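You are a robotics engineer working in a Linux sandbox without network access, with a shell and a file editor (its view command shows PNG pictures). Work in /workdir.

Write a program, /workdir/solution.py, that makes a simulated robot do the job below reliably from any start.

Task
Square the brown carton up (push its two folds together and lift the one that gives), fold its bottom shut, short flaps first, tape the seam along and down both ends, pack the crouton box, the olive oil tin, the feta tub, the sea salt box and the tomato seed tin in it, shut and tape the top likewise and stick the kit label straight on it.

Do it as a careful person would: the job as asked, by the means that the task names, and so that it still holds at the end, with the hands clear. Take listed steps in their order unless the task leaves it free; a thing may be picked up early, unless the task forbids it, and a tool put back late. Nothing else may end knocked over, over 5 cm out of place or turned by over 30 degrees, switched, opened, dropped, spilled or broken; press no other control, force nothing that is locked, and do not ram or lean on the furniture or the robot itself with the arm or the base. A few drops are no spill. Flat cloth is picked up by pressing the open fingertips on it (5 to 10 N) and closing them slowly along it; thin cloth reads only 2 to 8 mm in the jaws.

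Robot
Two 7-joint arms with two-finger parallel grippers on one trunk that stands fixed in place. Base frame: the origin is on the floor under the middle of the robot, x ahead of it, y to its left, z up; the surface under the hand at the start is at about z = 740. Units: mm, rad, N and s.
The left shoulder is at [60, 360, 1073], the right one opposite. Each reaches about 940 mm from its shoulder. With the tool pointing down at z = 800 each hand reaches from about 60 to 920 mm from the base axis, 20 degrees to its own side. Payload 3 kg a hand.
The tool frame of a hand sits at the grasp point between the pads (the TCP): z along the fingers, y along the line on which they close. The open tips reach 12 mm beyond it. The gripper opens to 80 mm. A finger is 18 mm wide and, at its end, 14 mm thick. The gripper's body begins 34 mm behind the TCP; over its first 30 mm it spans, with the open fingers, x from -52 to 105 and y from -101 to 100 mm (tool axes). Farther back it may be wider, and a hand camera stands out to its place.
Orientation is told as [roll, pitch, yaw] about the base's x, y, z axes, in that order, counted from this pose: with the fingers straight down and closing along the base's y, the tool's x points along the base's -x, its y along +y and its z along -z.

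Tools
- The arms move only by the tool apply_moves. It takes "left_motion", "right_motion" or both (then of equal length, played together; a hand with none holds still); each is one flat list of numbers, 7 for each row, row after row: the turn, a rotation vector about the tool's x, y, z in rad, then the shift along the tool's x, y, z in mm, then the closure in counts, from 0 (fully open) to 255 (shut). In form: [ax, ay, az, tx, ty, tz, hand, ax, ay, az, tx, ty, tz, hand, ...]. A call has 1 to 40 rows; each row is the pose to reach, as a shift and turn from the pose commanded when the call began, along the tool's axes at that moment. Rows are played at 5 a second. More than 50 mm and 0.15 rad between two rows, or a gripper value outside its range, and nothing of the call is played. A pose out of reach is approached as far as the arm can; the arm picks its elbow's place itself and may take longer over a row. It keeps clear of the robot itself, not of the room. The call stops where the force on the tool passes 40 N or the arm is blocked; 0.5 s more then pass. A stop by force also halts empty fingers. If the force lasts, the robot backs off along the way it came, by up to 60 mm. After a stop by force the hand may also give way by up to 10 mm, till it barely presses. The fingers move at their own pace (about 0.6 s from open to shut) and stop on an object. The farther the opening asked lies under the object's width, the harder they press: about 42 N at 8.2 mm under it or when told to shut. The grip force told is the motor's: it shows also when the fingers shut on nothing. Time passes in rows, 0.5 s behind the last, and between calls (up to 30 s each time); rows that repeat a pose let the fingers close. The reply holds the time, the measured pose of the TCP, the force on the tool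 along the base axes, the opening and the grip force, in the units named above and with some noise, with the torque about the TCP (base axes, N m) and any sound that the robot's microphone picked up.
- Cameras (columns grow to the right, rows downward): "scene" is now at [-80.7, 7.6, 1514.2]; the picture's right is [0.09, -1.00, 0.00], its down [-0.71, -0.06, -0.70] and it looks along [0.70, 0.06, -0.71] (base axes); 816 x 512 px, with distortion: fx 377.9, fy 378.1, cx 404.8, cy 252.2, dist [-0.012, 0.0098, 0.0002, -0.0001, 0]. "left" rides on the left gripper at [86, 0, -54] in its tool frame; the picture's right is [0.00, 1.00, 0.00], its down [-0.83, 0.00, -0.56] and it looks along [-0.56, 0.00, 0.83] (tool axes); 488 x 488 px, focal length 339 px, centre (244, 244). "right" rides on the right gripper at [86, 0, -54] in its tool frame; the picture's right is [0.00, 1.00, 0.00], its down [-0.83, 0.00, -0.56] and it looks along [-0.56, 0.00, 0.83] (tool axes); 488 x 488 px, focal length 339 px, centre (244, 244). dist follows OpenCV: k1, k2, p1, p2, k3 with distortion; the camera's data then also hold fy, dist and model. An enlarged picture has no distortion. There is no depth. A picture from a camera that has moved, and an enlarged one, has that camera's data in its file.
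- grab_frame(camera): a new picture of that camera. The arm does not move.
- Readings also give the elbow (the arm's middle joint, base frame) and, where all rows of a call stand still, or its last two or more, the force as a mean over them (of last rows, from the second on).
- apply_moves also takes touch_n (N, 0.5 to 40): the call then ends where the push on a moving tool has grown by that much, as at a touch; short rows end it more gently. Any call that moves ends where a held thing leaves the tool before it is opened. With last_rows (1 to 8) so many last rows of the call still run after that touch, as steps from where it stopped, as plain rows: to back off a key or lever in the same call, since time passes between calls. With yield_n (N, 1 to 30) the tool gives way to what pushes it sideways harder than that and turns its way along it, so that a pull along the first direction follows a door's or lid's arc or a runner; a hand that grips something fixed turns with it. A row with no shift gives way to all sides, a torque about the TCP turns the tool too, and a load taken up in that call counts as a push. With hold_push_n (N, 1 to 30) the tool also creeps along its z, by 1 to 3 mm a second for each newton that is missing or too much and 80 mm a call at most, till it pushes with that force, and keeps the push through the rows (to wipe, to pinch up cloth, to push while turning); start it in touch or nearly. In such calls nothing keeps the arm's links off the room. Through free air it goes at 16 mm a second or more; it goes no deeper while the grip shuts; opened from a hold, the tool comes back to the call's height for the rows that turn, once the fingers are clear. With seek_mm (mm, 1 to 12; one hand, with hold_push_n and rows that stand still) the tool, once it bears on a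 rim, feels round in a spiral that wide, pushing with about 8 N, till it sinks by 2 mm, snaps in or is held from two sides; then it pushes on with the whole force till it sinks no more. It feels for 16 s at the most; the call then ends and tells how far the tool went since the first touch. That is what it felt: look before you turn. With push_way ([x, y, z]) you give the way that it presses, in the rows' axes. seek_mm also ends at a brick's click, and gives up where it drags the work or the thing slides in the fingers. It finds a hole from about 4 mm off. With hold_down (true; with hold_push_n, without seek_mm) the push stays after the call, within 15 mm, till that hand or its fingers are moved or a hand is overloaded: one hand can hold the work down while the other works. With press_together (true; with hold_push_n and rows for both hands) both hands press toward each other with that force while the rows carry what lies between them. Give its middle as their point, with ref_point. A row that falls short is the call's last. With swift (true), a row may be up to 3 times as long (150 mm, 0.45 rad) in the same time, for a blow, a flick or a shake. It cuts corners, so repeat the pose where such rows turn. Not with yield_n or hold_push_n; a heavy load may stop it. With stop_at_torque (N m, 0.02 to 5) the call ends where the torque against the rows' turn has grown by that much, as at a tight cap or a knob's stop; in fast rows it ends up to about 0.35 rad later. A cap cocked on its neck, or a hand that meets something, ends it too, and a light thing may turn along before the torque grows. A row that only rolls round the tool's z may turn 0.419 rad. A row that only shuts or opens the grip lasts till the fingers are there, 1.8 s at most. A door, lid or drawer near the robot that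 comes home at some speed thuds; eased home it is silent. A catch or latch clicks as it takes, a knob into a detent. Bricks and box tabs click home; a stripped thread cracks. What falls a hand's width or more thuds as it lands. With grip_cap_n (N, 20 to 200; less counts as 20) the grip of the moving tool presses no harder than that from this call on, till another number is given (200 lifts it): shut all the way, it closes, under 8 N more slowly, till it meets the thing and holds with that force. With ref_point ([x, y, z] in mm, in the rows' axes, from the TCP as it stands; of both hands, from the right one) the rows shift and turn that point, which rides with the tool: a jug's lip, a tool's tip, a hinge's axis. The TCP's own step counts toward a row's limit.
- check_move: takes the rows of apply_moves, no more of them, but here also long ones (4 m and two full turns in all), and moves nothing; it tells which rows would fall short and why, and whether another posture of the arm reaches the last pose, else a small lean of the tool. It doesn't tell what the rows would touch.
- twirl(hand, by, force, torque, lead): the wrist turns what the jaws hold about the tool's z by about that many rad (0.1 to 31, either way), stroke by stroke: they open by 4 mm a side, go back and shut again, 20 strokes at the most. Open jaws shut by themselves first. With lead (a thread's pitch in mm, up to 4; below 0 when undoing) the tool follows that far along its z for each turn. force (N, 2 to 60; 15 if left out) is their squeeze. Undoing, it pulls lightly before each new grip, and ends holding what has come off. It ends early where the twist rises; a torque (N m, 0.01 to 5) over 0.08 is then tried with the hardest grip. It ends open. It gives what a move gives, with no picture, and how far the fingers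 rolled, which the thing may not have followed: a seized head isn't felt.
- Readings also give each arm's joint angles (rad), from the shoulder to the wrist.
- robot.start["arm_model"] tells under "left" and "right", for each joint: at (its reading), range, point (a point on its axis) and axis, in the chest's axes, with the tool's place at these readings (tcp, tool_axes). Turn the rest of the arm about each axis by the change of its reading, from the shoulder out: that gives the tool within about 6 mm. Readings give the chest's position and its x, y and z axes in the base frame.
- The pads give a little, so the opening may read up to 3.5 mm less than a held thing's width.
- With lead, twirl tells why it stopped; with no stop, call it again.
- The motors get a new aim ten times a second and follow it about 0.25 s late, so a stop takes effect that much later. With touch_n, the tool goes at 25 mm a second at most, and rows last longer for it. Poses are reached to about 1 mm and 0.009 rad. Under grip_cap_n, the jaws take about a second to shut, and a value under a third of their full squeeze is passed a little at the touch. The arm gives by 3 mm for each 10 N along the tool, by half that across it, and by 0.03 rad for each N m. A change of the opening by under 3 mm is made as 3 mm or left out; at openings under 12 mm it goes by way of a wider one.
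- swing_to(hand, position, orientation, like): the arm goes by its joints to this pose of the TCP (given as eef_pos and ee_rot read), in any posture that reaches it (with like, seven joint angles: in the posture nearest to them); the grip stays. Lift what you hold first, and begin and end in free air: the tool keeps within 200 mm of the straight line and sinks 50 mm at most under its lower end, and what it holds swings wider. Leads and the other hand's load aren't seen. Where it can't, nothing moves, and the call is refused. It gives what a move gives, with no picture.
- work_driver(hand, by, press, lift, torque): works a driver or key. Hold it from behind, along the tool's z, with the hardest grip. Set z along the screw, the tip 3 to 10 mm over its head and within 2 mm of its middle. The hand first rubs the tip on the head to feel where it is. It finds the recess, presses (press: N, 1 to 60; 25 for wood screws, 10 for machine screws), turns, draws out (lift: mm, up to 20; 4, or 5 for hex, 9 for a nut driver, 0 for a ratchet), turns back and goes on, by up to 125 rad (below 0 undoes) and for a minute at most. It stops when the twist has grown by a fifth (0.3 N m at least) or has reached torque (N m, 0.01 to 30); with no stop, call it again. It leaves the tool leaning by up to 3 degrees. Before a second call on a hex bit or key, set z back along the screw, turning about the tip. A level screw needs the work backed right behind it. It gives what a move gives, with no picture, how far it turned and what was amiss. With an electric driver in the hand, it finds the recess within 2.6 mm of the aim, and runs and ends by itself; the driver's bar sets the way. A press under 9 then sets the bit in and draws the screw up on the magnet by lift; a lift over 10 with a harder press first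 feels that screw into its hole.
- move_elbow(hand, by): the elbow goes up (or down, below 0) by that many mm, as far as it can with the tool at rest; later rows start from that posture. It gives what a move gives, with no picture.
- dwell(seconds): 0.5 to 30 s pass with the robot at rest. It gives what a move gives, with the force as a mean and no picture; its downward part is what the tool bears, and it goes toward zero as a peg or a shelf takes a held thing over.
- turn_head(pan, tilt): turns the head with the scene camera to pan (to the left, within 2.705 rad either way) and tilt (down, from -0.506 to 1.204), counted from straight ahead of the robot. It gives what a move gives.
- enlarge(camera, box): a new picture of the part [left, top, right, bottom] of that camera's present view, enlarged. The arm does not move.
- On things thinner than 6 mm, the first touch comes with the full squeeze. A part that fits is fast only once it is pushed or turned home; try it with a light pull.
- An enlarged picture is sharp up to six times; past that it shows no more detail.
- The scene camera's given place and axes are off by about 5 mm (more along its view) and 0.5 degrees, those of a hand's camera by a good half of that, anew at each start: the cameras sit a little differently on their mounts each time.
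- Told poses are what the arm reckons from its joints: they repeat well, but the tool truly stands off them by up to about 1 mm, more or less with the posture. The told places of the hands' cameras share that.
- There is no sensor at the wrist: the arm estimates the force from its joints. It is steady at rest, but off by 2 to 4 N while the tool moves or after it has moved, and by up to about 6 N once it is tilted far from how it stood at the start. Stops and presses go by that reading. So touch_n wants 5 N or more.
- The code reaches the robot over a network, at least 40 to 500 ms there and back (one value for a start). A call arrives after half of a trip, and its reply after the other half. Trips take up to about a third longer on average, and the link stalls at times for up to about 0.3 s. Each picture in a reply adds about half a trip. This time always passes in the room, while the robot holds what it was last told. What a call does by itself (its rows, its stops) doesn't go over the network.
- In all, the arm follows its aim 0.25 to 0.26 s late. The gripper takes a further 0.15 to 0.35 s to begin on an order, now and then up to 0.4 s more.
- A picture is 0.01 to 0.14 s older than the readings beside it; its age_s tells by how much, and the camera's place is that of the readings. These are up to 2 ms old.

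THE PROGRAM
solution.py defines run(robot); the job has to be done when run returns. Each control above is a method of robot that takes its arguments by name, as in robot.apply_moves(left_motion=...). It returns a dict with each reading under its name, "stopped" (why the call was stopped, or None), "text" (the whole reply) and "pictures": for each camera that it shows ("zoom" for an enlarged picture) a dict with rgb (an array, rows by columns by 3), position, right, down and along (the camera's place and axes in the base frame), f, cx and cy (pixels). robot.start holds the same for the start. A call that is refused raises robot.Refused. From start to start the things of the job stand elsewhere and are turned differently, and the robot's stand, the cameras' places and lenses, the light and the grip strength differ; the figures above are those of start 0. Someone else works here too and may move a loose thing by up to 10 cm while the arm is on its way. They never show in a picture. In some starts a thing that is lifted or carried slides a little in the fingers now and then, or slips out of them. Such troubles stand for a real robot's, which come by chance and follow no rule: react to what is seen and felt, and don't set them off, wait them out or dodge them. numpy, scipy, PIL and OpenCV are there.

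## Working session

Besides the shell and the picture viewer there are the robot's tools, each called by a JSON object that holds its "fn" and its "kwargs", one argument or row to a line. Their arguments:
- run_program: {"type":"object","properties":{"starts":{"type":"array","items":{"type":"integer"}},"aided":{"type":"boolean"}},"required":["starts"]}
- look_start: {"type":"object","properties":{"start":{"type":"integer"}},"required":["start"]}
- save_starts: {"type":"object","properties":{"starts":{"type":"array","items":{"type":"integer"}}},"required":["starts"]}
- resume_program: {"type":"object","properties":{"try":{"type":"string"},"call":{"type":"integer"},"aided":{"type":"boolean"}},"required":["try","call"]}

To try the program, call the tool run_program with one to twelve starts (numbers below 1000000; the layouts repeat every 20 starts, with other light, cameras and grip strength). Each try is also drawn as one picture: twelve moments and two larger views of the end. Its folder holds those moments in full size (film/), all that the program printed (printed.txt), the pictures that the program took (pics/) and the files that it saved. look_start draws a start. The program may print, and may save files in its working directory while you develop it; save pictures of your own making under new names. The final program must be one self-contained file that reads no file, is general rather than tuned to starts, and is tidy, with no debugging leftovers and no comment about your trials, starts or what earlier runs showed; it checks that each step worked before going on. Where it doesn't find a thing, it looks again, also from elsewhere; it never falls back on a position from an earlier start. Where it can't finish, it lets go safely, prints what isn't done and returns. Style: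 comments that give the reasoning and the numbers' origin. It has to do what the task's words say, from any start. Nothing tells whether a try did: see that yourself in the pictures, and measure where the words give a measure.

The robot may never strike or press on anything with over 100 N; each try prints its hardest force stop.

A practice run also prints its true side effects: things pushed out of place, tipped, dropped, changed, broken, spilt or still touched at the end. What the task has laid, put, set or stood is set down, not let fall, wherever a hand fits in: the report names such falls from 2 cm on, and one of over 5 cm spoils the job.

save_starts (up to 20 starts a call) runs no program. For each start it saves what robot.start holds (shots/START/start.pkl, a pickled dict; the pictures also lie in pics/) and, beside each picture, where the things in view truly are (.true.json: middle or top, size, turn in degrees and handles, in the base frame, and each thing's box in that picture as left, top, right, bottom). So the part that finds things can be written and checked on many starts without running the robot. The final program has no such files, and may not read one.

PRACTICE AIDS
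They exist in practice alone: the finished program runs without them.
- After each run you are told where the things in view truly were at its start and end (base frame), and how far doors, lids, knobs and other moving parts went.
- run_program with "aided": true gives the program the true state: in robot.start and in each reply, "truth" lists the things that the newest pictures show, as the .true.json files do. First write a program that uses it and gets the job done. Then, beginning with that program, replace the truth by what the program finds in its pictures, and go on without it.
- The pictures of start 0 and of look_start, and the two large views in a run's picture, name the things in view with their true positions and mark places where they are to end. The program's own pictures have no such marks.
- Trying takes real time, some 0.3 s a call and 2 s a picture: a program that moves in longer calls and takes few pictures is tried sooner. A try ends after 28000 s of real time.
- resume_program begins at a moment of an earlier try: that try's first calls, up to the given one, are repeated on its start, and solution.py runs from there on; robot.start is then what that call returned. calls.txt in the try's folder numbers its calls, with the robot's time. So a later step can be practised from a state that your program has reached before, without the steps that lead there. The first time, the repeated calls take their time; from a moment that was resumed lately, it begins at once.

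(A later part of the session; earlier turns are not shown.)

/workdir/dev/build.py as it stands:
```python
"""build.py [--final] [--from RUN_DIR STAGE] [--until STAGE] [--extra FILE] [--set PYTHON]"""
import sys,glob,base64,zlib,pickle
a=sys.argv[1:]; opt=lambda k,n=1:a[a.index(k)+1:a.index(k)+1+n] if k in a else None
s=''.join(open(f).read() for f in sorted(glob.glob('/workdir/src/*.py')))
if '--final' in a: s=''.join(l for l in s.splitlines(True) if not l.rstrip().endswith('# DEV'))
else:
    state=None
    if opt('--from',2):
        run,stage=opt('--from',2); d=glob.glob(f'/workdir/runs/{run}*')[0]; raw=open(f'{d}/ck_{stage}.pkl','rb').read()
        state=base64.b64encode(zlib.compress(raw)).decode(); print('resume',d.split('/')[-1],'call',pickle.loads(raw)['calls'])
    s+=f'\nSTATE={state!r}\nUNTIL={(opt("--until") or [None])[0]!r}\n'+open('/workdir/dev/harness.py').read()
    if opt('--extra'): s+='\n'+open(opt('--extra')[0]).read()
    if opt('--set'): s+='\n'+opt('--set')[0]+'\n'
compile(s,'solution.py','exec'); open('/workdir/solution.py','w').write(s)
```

```bash
cd /workdir; cat src/50_job.py src/55_goods.py src/90_run.py; cat dev/harness.py
```

```text
# ---------------------------------------------------------------------------------------------
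# Keeping track of the table

def above(x, y, z, yaw=0, pitch=0, hand='left'):
    """A step with open jaws pointing down, told for the left hand and mirrored for the right."""
    return np.array([x, y * SIDE[hand], z], float), rz(yaw * SIDE[hand]) @ ry(pitch) @ DOWN, 80


STAND_BY = (380, 540, 1100)  # here a hand is out of the head's sight of the table
# Turning the hands between the pictures tells where the cameras sit on them.
FIRST_LOOKS = (STAND_BY, (430, 330, 1080), (450, 240, 1080, -60), (600, 260, 1080, -130), (520, 300, 1060, -50, 30),
               (560, 190, 1100, 0, -8))
FURTHER_LOOKS = ((450, 520, 1020, 0, 15), (620, 480, 1020, -50, 15), (420, 400, 1000, 50), (680, 330, 1050, -20, 20),
                 (340, 200, 1020, 0, 15))


CLEAR_LEVEL = TABLE + 290  # over the flaps of the carton, whichever way up it stands
CARTON_SEEN = 0.42  # a right fit shows over half of the edges, a wrong one a third at most


class Job:
    """The robot, and where the things were last seen."""

    def __init__(self, robot):
        self.arms = Arms(robot)
        self.eyes = Eyes(self.arms)
        self.room, self.seen, self.views = Room({}, 0), {}, []
        self.carton = self.clutter = self.tube_place = self.work_place = None
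        self.gun_home = None
        self.held, self.grip = {}, {}  # for each hand: the name of what it holds, and how it holds it
        self.packed = {}  # the goods in the carton, as blocks in its axes

    def put(self, name, place):
        self.seen[name], self.room.things[name] = place, THINGS[name][1](place)

    def remove(self, name):
        self.room.things.pop(name, None)

    def hold(self, hand, name, grip, balls):
        self.remove(name)
        self.held[hand], self.grip[hand], self.arms.load[hand] = name, grip, np.array(balls, float)
        self.arms.width[hand] = self.arms.opening(hand)

    def let_go(self, hand, opening):
        self.held.pop(hand, None)
        self.arms.width.pop(hand, None)
        self.arms.load[hand] = NO_LOAD
        self.arms.jaws(**{hand: opening})

    def withdraw(self, why):
        """After a stop, take the hands out of the work. What they still hold, they keep."""
        arms = self.arms
        arms.take(arms.robot.dwell(seconds=1.5))  # jaws that have lost a thing shut, and the thing comes to rest
        for hand in HANDS:
            if self.held.get(hand) == 'kit label':
                if f'({hand} hand): the held thing left' in why:
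                    self.let_go(hand, 14)
            elif arms.opening(hand) < max(10, arms.width.get(hand, 0) - 8):
                self.let_go(hand, arms.opening(hand) + 14)
        for hand in HANDS[::-1]:  # the left hand may be holding the carton against the right one
            centres, radii = arms.balls(hand)
            low = CLEAR_LEVEL - (centres[:, 2] - radii)[len(ARM_RADII):].min()
            if low > 0:
                arms.ease(6, **{hand: [shifted(back(arms.aim[hand], 30), 20 * Z)]})
                arms.ease(25, **{hand: [shifted(arms.aim[hand], max(0, low - 20) * Z)]})

    def attempt(self, step, *more):
        """Do a step; where a move of it is stopped, withdraw and do it again."""
        why = None
        for _ in range(5):
            try:
                if why:
                    self.withdraw(why)
                return step(self, *more)
            except (Stopped, self.arms.robot.Refused) as stop:
                why = str(stop)
                note('AGAIN', step.__name__, why[:90], [f'{f.name}:{f.lineno}' for f in _tb.extract_tb(stop.__traceback__)[1:]])  # DEV
        raise Unfinished(why)

    def round_about(self, *without):
        """The room with the carton in it, and without these things."""
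        room = self.room.without(*without)
        room.things['carton'] = [self.carton.block()] if self.carton else []
        return room

    def blocks(self, *without):
        return self.round_about(*without).blocks()

    def go(self, **paths):
        """Take the hands, one after the other, to the first steps of their paths."""
        for hand, path in paths.items():
            self.arms.travel(hand, path, self.room.blocks() + (self.carton.outline()[1] if self.carton else []))

    def stand_by(self, *hands):
        self.go(**{h: [above(*STAND_BY, hand=h)] for h in hands})

    def seek(self, name, views, reach=None):
        """Find a thing within reach of where it was, or anywhere."""
        find, _, size = THINGS[name]
        area = WHOLE_TABLE if reach is None else near(THINGS[name][1](self.seen[name])[0].centre, size + reach)
        place = find(views, area, self.blocks(name))
        if place is not None:
            self.put(name, place)
        return place is not None

    def search(self, names, views=(), hands=HANDS):
        """Look from more and more places till the things are found."""
        views = list(views)
        for look in (None,) + FURTHER_LOOKS:
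            if look:
                self.go(**{h: [above(*look, hand=h)] for h in hands})
                views += [self.eyes.hand(h) for h in hands]
            names = [name for name in names if not self.seek(name, views)]
            if not names:
                return
        raise Unfinished('cannot find the ' + ' or the '.join(names))

    def find_again(self, name):
        hands = [h for h in HANDS if h not in self.held]
        self.remove(name)
        self.arms.lift(CLEAR_LEVEL, *hands)
        self.stand_by(*hands)
        self.search([name], self.overview() + [self.eyes.hand(h) for h in hands], hands)

    def look(self, name, hands):
        """Look at a thing again from where the hands are; tells by how much it has moved."""
        old = THINGS[name][1](self.seen[name])
        views = [self.eyes.hand(h) for h in hands]
        if not self.seek(name, views, 15):
            views.append(self.eyes.scene(near(old[0].centre, THINGS[name][2] + 120)))
            if not self.seek(name, views, 120):
                self.find_again(name)
                return np.inf
        return max(cdist(a.corners(), b.corners()).min(1).max() for a, b in zip(old, self.room.things[name]))

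    def overview(self):
        return [self.eyes.scene((300, 1000, y - 200, y + 200), TABLE + 120) for y in (430, 0, -430)]

    def look_round(self):
        """Someone may have moved something; tells whether it is so."""
        self.stand_by(*HANDS)
        views, before = self.overview() + [self.eyes.hand(h) for h in HANDS], dict(self.room.things)
        for name in THINGS.keys() & before.keys():
            old = self.seen[name]
            if self.seek(name, views, 15) or self.seek(name, views, 120):
                if cdist(before[name][0].corners(), self.room.things[name][0].corners()).min(1).max() < 9:
                    self.put(name, old)  # that came from closer pictures
        return any(norm(before[name][0].centre - self.room.things[name][0].centre) > 0 for name in before)

    def see_carton(self, hands, spread=(5, 3, 1, 4)):
        """Measure the carton from where the hands are; tells by how much its corners have moved."""
        old, blocks = self.carton, self.room.blocks()
        self.views = [self.eyes.hand(h) for h in hands] + [self.eyes.scene(near(old.xy, 190), old.origin[2] + FLAP)]
        # Once the flaps are creased, tape may hold them down or not.
        guesses = [old] + [old.with_flaps(CREASED if old.taped else SHUT, not old.taped)] * int(old.flaps.min() > 30)
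        c, quality = max((find_carton(self.views, g, blocks, spread) for g in guesses), key=lambda f: f[1])
        if quality < CARTON_SEEN:
            note('carton not there q%.2f' % quality)  # DEV
            self.views[-1] = self.eyes.scene(near(old.xy, 290), old.origin[2] + FLAP)
            c, quality = max((search_carton(self.views, g, blocks, spread) for g in guesses), key=lambda f: f[1])
        note('carton', _f(c.xy), _f([c.yaw, c.skew], 1), _f(c.flaps), c.taped, 'q%.2f' % quality, true_carton())  # DEV
        if quality < CARTON_SEEN:
            raise Unfinished('cannot find the carton')
        self.carton = c
        return norm(c.xy - old.xy) + 2.6 * abs(c.yaw - old.yaw)

    def look_at_carton(self, guess, spread=(7, 4, 1, 4)):
        """Measure the carton well, with the hands over its ends."""
        self.carton = guess
        for _ in range(3):
            self.go(**{h: [self.carton.view_from(SIDE[h])] for h in HANDS})
            if self.see_carton(HANDS, spread) < 50:
                break
        return self.carton

    def come_to_carton(self, paths):
        """Take the hands to the first steps of paths(carton), and see that it has stayed where it was."""
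        for _ in range(4):
            c = self.carton
            self.go(**paths(c))
            if self.see_carton(list(paths(c))) < 7:
                self.carton = c
                return c
            if not self.held:
                self.look_at_carton(self.carton)
        raise Unfinished('the carton does not stay in its place')


def survey(job):
    """Look at the table from all sides, calibrate the cameras and find everything."""
    arms, eyes = job.arms, job.eyes
    arms.move(FAST, **{h: [(np.r_[arms.aim[h][0][:2] - (30, 0), STAND_BY[2]], arms.aim[h][1], 80),
                           above(*STAND_BY, hand=h)] for h in HANDS})
    eyes.aim_head()
    views = job.overview()
    for look in FIRST_LOOKS:
        arms.move(FAST, **{h: [above(*look, hand=h)] for h in HANDS})
        views += [eyes.hand(h) for h in HANDS]
    eyes.mounts, eyes.tints = calibrate(views), tints(views)
    for v in views:
        v.tint(eyes.tints[v.camera])
    job.search(THINGS, views)
    job.room.front = find_front(views, job.blocks())
    leaflet = find_leaflet(views, job.room.front)
    if leaflet:  # only an obstacle, which need not be there
        job.room.things['leaflet'] = [leaflet]
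    job.clutter = find_clutter(views, job.blocks(), job.room.front)


# ---------------------------------------------------------------------------------------------
# Handling the goods

CARRY_LEVEL = TABLE + 270  # the goods then pass over the open flaps
GENTLE = 20  # the lightest grip there is; the goods are light cartons and tubs


def drag(arms, force, **paths):
    """Press on a thing with the fingertips and draw it along: they hold better than the table does."""
    arms.move(25, **{h: [shifted(p[0], 14 * Z)] for h, p in paths.items()})
    arms.move(CREEP, **{h: [shifted(p[0], 4 * Z)] for h, p in paths.items()})
    if arms.press(force, 16, **{h: -Z for h in paths}):
        arms.move(**{h: [shifted(s, arms.aim[h][0] - p[0][0]) for s in p] for h, p in paths.items()})
    arms.nudge(**{h: 12 * Z for h in paths})
    arms.nudge(FAST, **{h: 90 * Z for h in paths})


def gap_to(blocks, *steps):
    points = np.concatenate([hand_points(s) for s in steps])
    return min(box.distance(points).min() for box in blocks)


def hand_for(box):
    return 'left' if box.centre[1] > -60 else 'right'


def easiest(hand, options, blocks):
    """Of several paths, the one with most room for the hand and most freedom for the arm."""
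    def worth(path):
        return min(gap_to(blocks, *path), 14) + 25 * min(margin([(hand, [shifted(path[0], 70 * Z)] + path)]), 0.4)

    return max(options, key=worth)


def draw_out(job, name):
    """Slide one of the goods to where the hand has room to grasp it."""
    box, hand = job.seen[name], hand_for(job.seen[name])
    by = np.r_[job.round_about(name).for_good(box, job.clutter, sliding=True)[:2] - box.centre[:2], 0]
    presses = [(box.at((0, 0, box.half[2] + 12)), rz(yaw) @ ry(lean) @ DOWN, 12)
               for lean in (0, -12) for yaw in range(-180, 180, 15)]
    path = easiest(hand, [[p, shifted(p, by)] for p in presses], job.blocks(name))
    job.go(**{hand: [shifted(path[0], 70 * Z)] + path})
    if job.look(name, [hand]) < 12:
        box = job.seen[name]
        drag(job.arms, 6, **{hand: [shifted(p, box.at((0, 0, box.half[2] + 12)) - path[0][0]) for p in path]})
        job.put(name, Box(box.centre + by, box.axes, 2 * box.half))


def pick(job, name):
    """Take one of the goods from the table; tells with which hand. The grip is its block in the tool's axes."""
    arms = job.arms
    for hand, held in job.held.items():
        if held == name:
            return hand
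    if name not in job.room.things:
        job.find_again(name)
    for _ in range(7):
        hand = hand_for(job.seen[name])

        def grasps():
            return [[grasp(job.seen[name], turned)] for turned in (0, 180)]

        step = easiest(hand, grasps(), job.blocks(name))[0]
        if gap_to(job.blocks(name), step) < 7:
            draw_out(job, name)
            continue
        job.go(**{hand: [shifted(step, 70 * Z), step]})
        arms.jaws(rest=0, cap=200, **{hand: step[2]})
        if job.look(name, [hand]) > 25:
            continue
        box, step = job.seen[name], min(grasps(), key=lambda g: distance(g[0], step)[1])[0]
        if gap_to(job.blocks(name), step) < 4:
            continue
        arms.move(25, **{hand: [shifted(step, 45 * Z), shifted(step, 24 * Z)]})
        if not arms.move(touch=10, **{hand: [step]}):
            arms.jaws(cap=GENTLE, **{hand: 0})
            if abs(arms.opening(hand) + 1.5 - 2 * box.half[1]) < 5:
                p, r = arms.pose(hand)
                job.hold(hand, name, Box((box.centre - p) @ r * (1, 0, 1), r.T @ box.axes, 2 * box.half),
                         [(0, 0, 14, norm(box.half))])
                arms.move(**{hand: [shifted(step, 20 * Z, 0)]})
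                arms.lift(TABLE + 170, hand)
                return hand
            arms.jaws(**{hand: step[2]})
        arms.nudge(25, **{hand: 70 * Z})
    raise Unfinished(f'cannot pick up the {name}')


def set_aside(job, name, zone):
    """Put one of the goods down where it is out of the way of the work."""
    arms = job.arms
    hand = pick(job, name)
    size = 2 * job.grip[hand].half
    goal = job.round_about().for_good(job.seen[name], np.r_[job.clutter, zone])
    box = standing(goal, goal[2], size)
    step = easiest(hand, [[grasp(box, turned)] for turned in (0, 180)], job.blocks())[0]
    job.go(**{hand: [shifted(step, 70 * Z, 0), step]})
    arms.move(25, **{hand: [shifted(step, 15 * Z, 0)]})
    arms.move(CREEP, touch=8, **{hand: [shifted(step, 0, 0)]})
    job.let_go(hand, step[2])
    arms.nudge(25, **{hand: 70 * Z})
    job.put(name, box)


STAGES = ((survey, 'finding the things'), (square_up, 'squaring the carton'), (stand_square, 'squaring the carton'),
          (shut_bottom, 'folding the bottom'),
          (tape_bottom, 'taping the bottom'), (turn_upright, 'turning the carton upright'), (pack, 'packing'),
          (shut_top, 'folding the top'), (tape_top, 'taping the top'), (stick_label, 'sticking on the label'))
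# ======== dev harness ========
import pickle as _pk, zlib as _z, base64 as _b64, sys as _sys, types as _ty, io as _io, traceback as _tb, time as _tm
class _Proxy:
    def __init__(s, robot, calls):
        s._r, s.calls, s.start, s.Refused, s.truth, s.refused = robot, calls, robot.start, robot.Refused, {}, 0
        s.note(robot.start); s.log = open('log.txt', 'w')
    def note(s, r):
        T = r.get('truth') or []
        if isinstance(T, dict): T = T.get('things', T)
        s.new = {t['name']: t for t in T}; s.truth.update(s.new)
    was = {}
    def changes(s, r):
        out = ''
        for n, t in s.new.items():
            if n not in (*GOODS, 'brown carton', 'green tape gun', 'kit label'): continue
            p, where, a = np.array(t['centre']), 'at', np.array([t['yaw'], t['tilt']], float)
            for h in HANDS:
                if h + '_eef_pos' in r and r[h + '_finger_force'] > 5 and n != 'brown carton' and len(_J.arms.load[h]) and norm(p - r[h + '_eef_pos']) < (70 if n in ('green tape gun', 'kit label') else 40):
                    R = Rotation.from_euler('xyz', r[h + '_ee_rot']).as_matrix() @ DOWN
                    p, where = (p - r[h + '_eef_pos']) @ R, 'IN' + h[0]
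                    if n == 'green tape gun': p = np.r_[p, (np.array(t['handles'][0]) - r[h + '_eef_pos']) @ R]
            if where == 'at' and 'left_eef_pos' not in r and s.was.get(n, ('at',))[0] != 'at': continue
            o = s.was.get(n)
            if o is None or o[0] != where or norm(o[1] - p) > (3.5 if where == 'at' else 2.8) or (where == 'at' and np.abs(wrap(a - o[2])).max() > 2.5):
                out += f" [{n.split()[-2]} {where} {_f(p)} y{a[0]:.0f} t{a[1]:.0f}" + (f" d{norm(o[1] - p):.0f}" if o and o[0] == where else '') + ']'; s.was[n] = where, p, a
        return out
    def __getattr__(s, name):
        f = getattr(s._r, name)
        def g(**kw):
            try: r = f(**kw)
            except s.Refused as e:
                s.refused += 1; s.calls += REFUSED_COUNTS; print('refused', name, str(e)[:100], file=s.log); raise
            s.calls += 1; s.note(r)
            fr = _sys._getframe(1); chain = []
            while fr and fr.f_code.co_name != 'run': chain.append(fr.f_code.co_name); fr = fr.f_back
            t = f"{s.calls} {'<'.join(c for c in chain if c[0] != '<')} "
            if 'left_eef_pos' in r and name != 'grab_frame':
                t += f"t{r['time']} " + ' '.join(f"{h[0]}:{_f(r[h+'_eef_pos'])} F {_f(r[h+'_ft_force'])} o{r[h+'_opening']:.0f}" for h in HANDS)
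            t += ' '.join(' ' + l for l in r.get('text', '').split('\n') if l.startswith('heard') or 'fall short' in l) + (' STOP ' + r['stopped'][:110] if r.get('stopped') else '')
            print(t + s.changes(r), file=s.log, flush=True)
            return r
        return g
REFUSED_COUNTS = 0
def _f(v, d=0): return ' '.join(f'%.{d}f' % x for x in v)
def true_carton():
    T = _P.truth; t = T.get('brown carton')
    if not t: return ''
    a = {''.join(w[0] for w in n.split()[2:]): round(v['now']) for n, v in T.items() if 'now' in v and abs(v['now']) > 0.5}
    return f"TRUE C {_f(t['centre'])} y{t['yaw']:.0f} t{t['tilt']} " + ' '.join(f'{k}={v}' for k, v in sorted(a.items()))
def true_gun():
    t = _P.truth['green tape gun']; o, G = gun_at(_J.arms.pose('right'), _J.grip['right'])
    note('gun off', _f((np.array(t['centre']) - o) @ G - (-141.5, 49.5, 0), 1), '| handle', _f((np.array(t['handles'][0]) - o) @ G - (-234, 32.7, 0), 1), 'green tape gun' in _P.new)
def snap(name): pass
def note(*a):
    if not QUIET or str(a[0]).startswith('FAILED'): print(*a)
    print('#', *a, file=_P.log, flush=True)
QUIET = True
def film(name, P, r=200):
    c = _J.eyes.wide; u = c.project(np.array(P, float)); k = r * c.f / norm(np.array(P) - c.eye)
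    p = _P.enlarge(camera='scene', box=[int(v) for v in np.r_[np.clip(u - k * np.array([1.6, 1]), 0, c.size), np.clip(u + k * np.array([1.6, 1]), 0, c.size)]])
    cv2.imwrite(f'f{_P.calls:04d}_{name}.png', p['pictures']['zoom']['rgb'][..., ::-1])
_mod = _ty.ModuleType('sol'); _sys.modules['sol'] = _mod
for _n, _c in list(globals().items()):
    if isinstance(_c, type) and _c.__module__ == __name__: _c.__module__ = 'sol'; setattr(_mod, _n, _c)
class _Pickler(_pk.Pickler):
    def persistent_id(s, o):
        if isinstance(o, _Proxy): return 'robot'
        if isinstance(o, dict) and 'pictures' in o: return 'reading'
        if isinstance(o, np.ndarray) and o.size > 100000: return 'none'
class _Unpickler(_pk.Unpickler):
    def persistent_load(s, k): return {'robot': _P, 'reading': _P.start, 'none': None}[k]
_VIEWS = open('views.pk', 'wb'); _view = Eyes.view; _STAGE = ['']
def _saving(self, picture, camera):
    v = _view(self, picture, camera)
    _pk.dump(dict(rgb=cv2.imencode('.png', v.rgb[..., ::-1])[1], f=v.f, cx=v.centre[0], cy=v.centre[1], position=v.told[0], right=v.told[1][:, 0], down=v.told[1][:, 1], along=v.told[1][:, 2], tag=camera,
                       screen=cv2.imencode('.png', v.screen.astype(np.uint8))[1], call=_P.calls, stage=_STAGE[0], truth=dict(_P.truth), new=list(_P.new), poses={h: (*self.arms.pose(h), self.arms.opening(h)) for h in HANDS},
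                       carton=_J.carton and dict(_J.carton.__dict__)), _VIEWS); _VIEWS.flush()
    return v
Eyes.view = _saving
def run(robot):
    global _P, _J
    _t0 = _tm.time()
    st = _pk.loads(_z.decompress(_b64.b64decode(STATE))) if STATE else None
    _P = _Proxy(robot, st['calls'] if st else 0)
    _J = job = _Unpickler(_io.BytesIO(st['job'])).load() if st else Job(_P)
    names = [s.__name__ for s, _ in STAGES]
    if st: _P.truth.update(st['truth'])
    try:
        for i, (stage, _) in enumerate(STAGES):
            if st and i < names.index(st['stage']): continue
            _STAGE[0] = stage.__name__
            f = _io.BytesIO(); _Pickler(f).dump(job)
            _pk.dump(dict(calls=_P.calls, stage=stage.__name__, job=f.getvalue(), truth=_P.truth), open(f'ck_{stage.__name__}.pkl', 'wb'))
            if stage.__name__ == UNTIL: break
            print('#####', stage.__name__, file=_P.log, flush=True)
            job.attempt(globals()[stage.__name__])
        else: print('ALL DONE')
    except Exception as e:
        note('FAILED in', _STAGE[0], 'call', _P.calls, repr(e)[:300], [f'{f.name}:{f.lineno}' for f in _tb.extract_tb(e.__traceback__)[1:]])
        try: film('fail', [550, -30, 850], 330)
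        except Exception: pass
    finally:
        _pk.dump(dict(mounts=job.eyes.mounts, tints=job.eyes.tints), open('views.pkl', 'wb'))
        print('calls', _P.calls, 'refused', _P.refused, 't', job.arms.reading['time'], 'wall %.0f' % (_tm.time() - _t0))
```

```bash
cd /workdir; ./py dev/build.py; wc -l solution.py; ls runs | tail -5; df -h /workdir | tail -1
```

```text
2533 solution.py
077_start4
077_start6
077_start7
078_start10
079_start4
/dev/vda        252G  4.8G   77G   6% /
```

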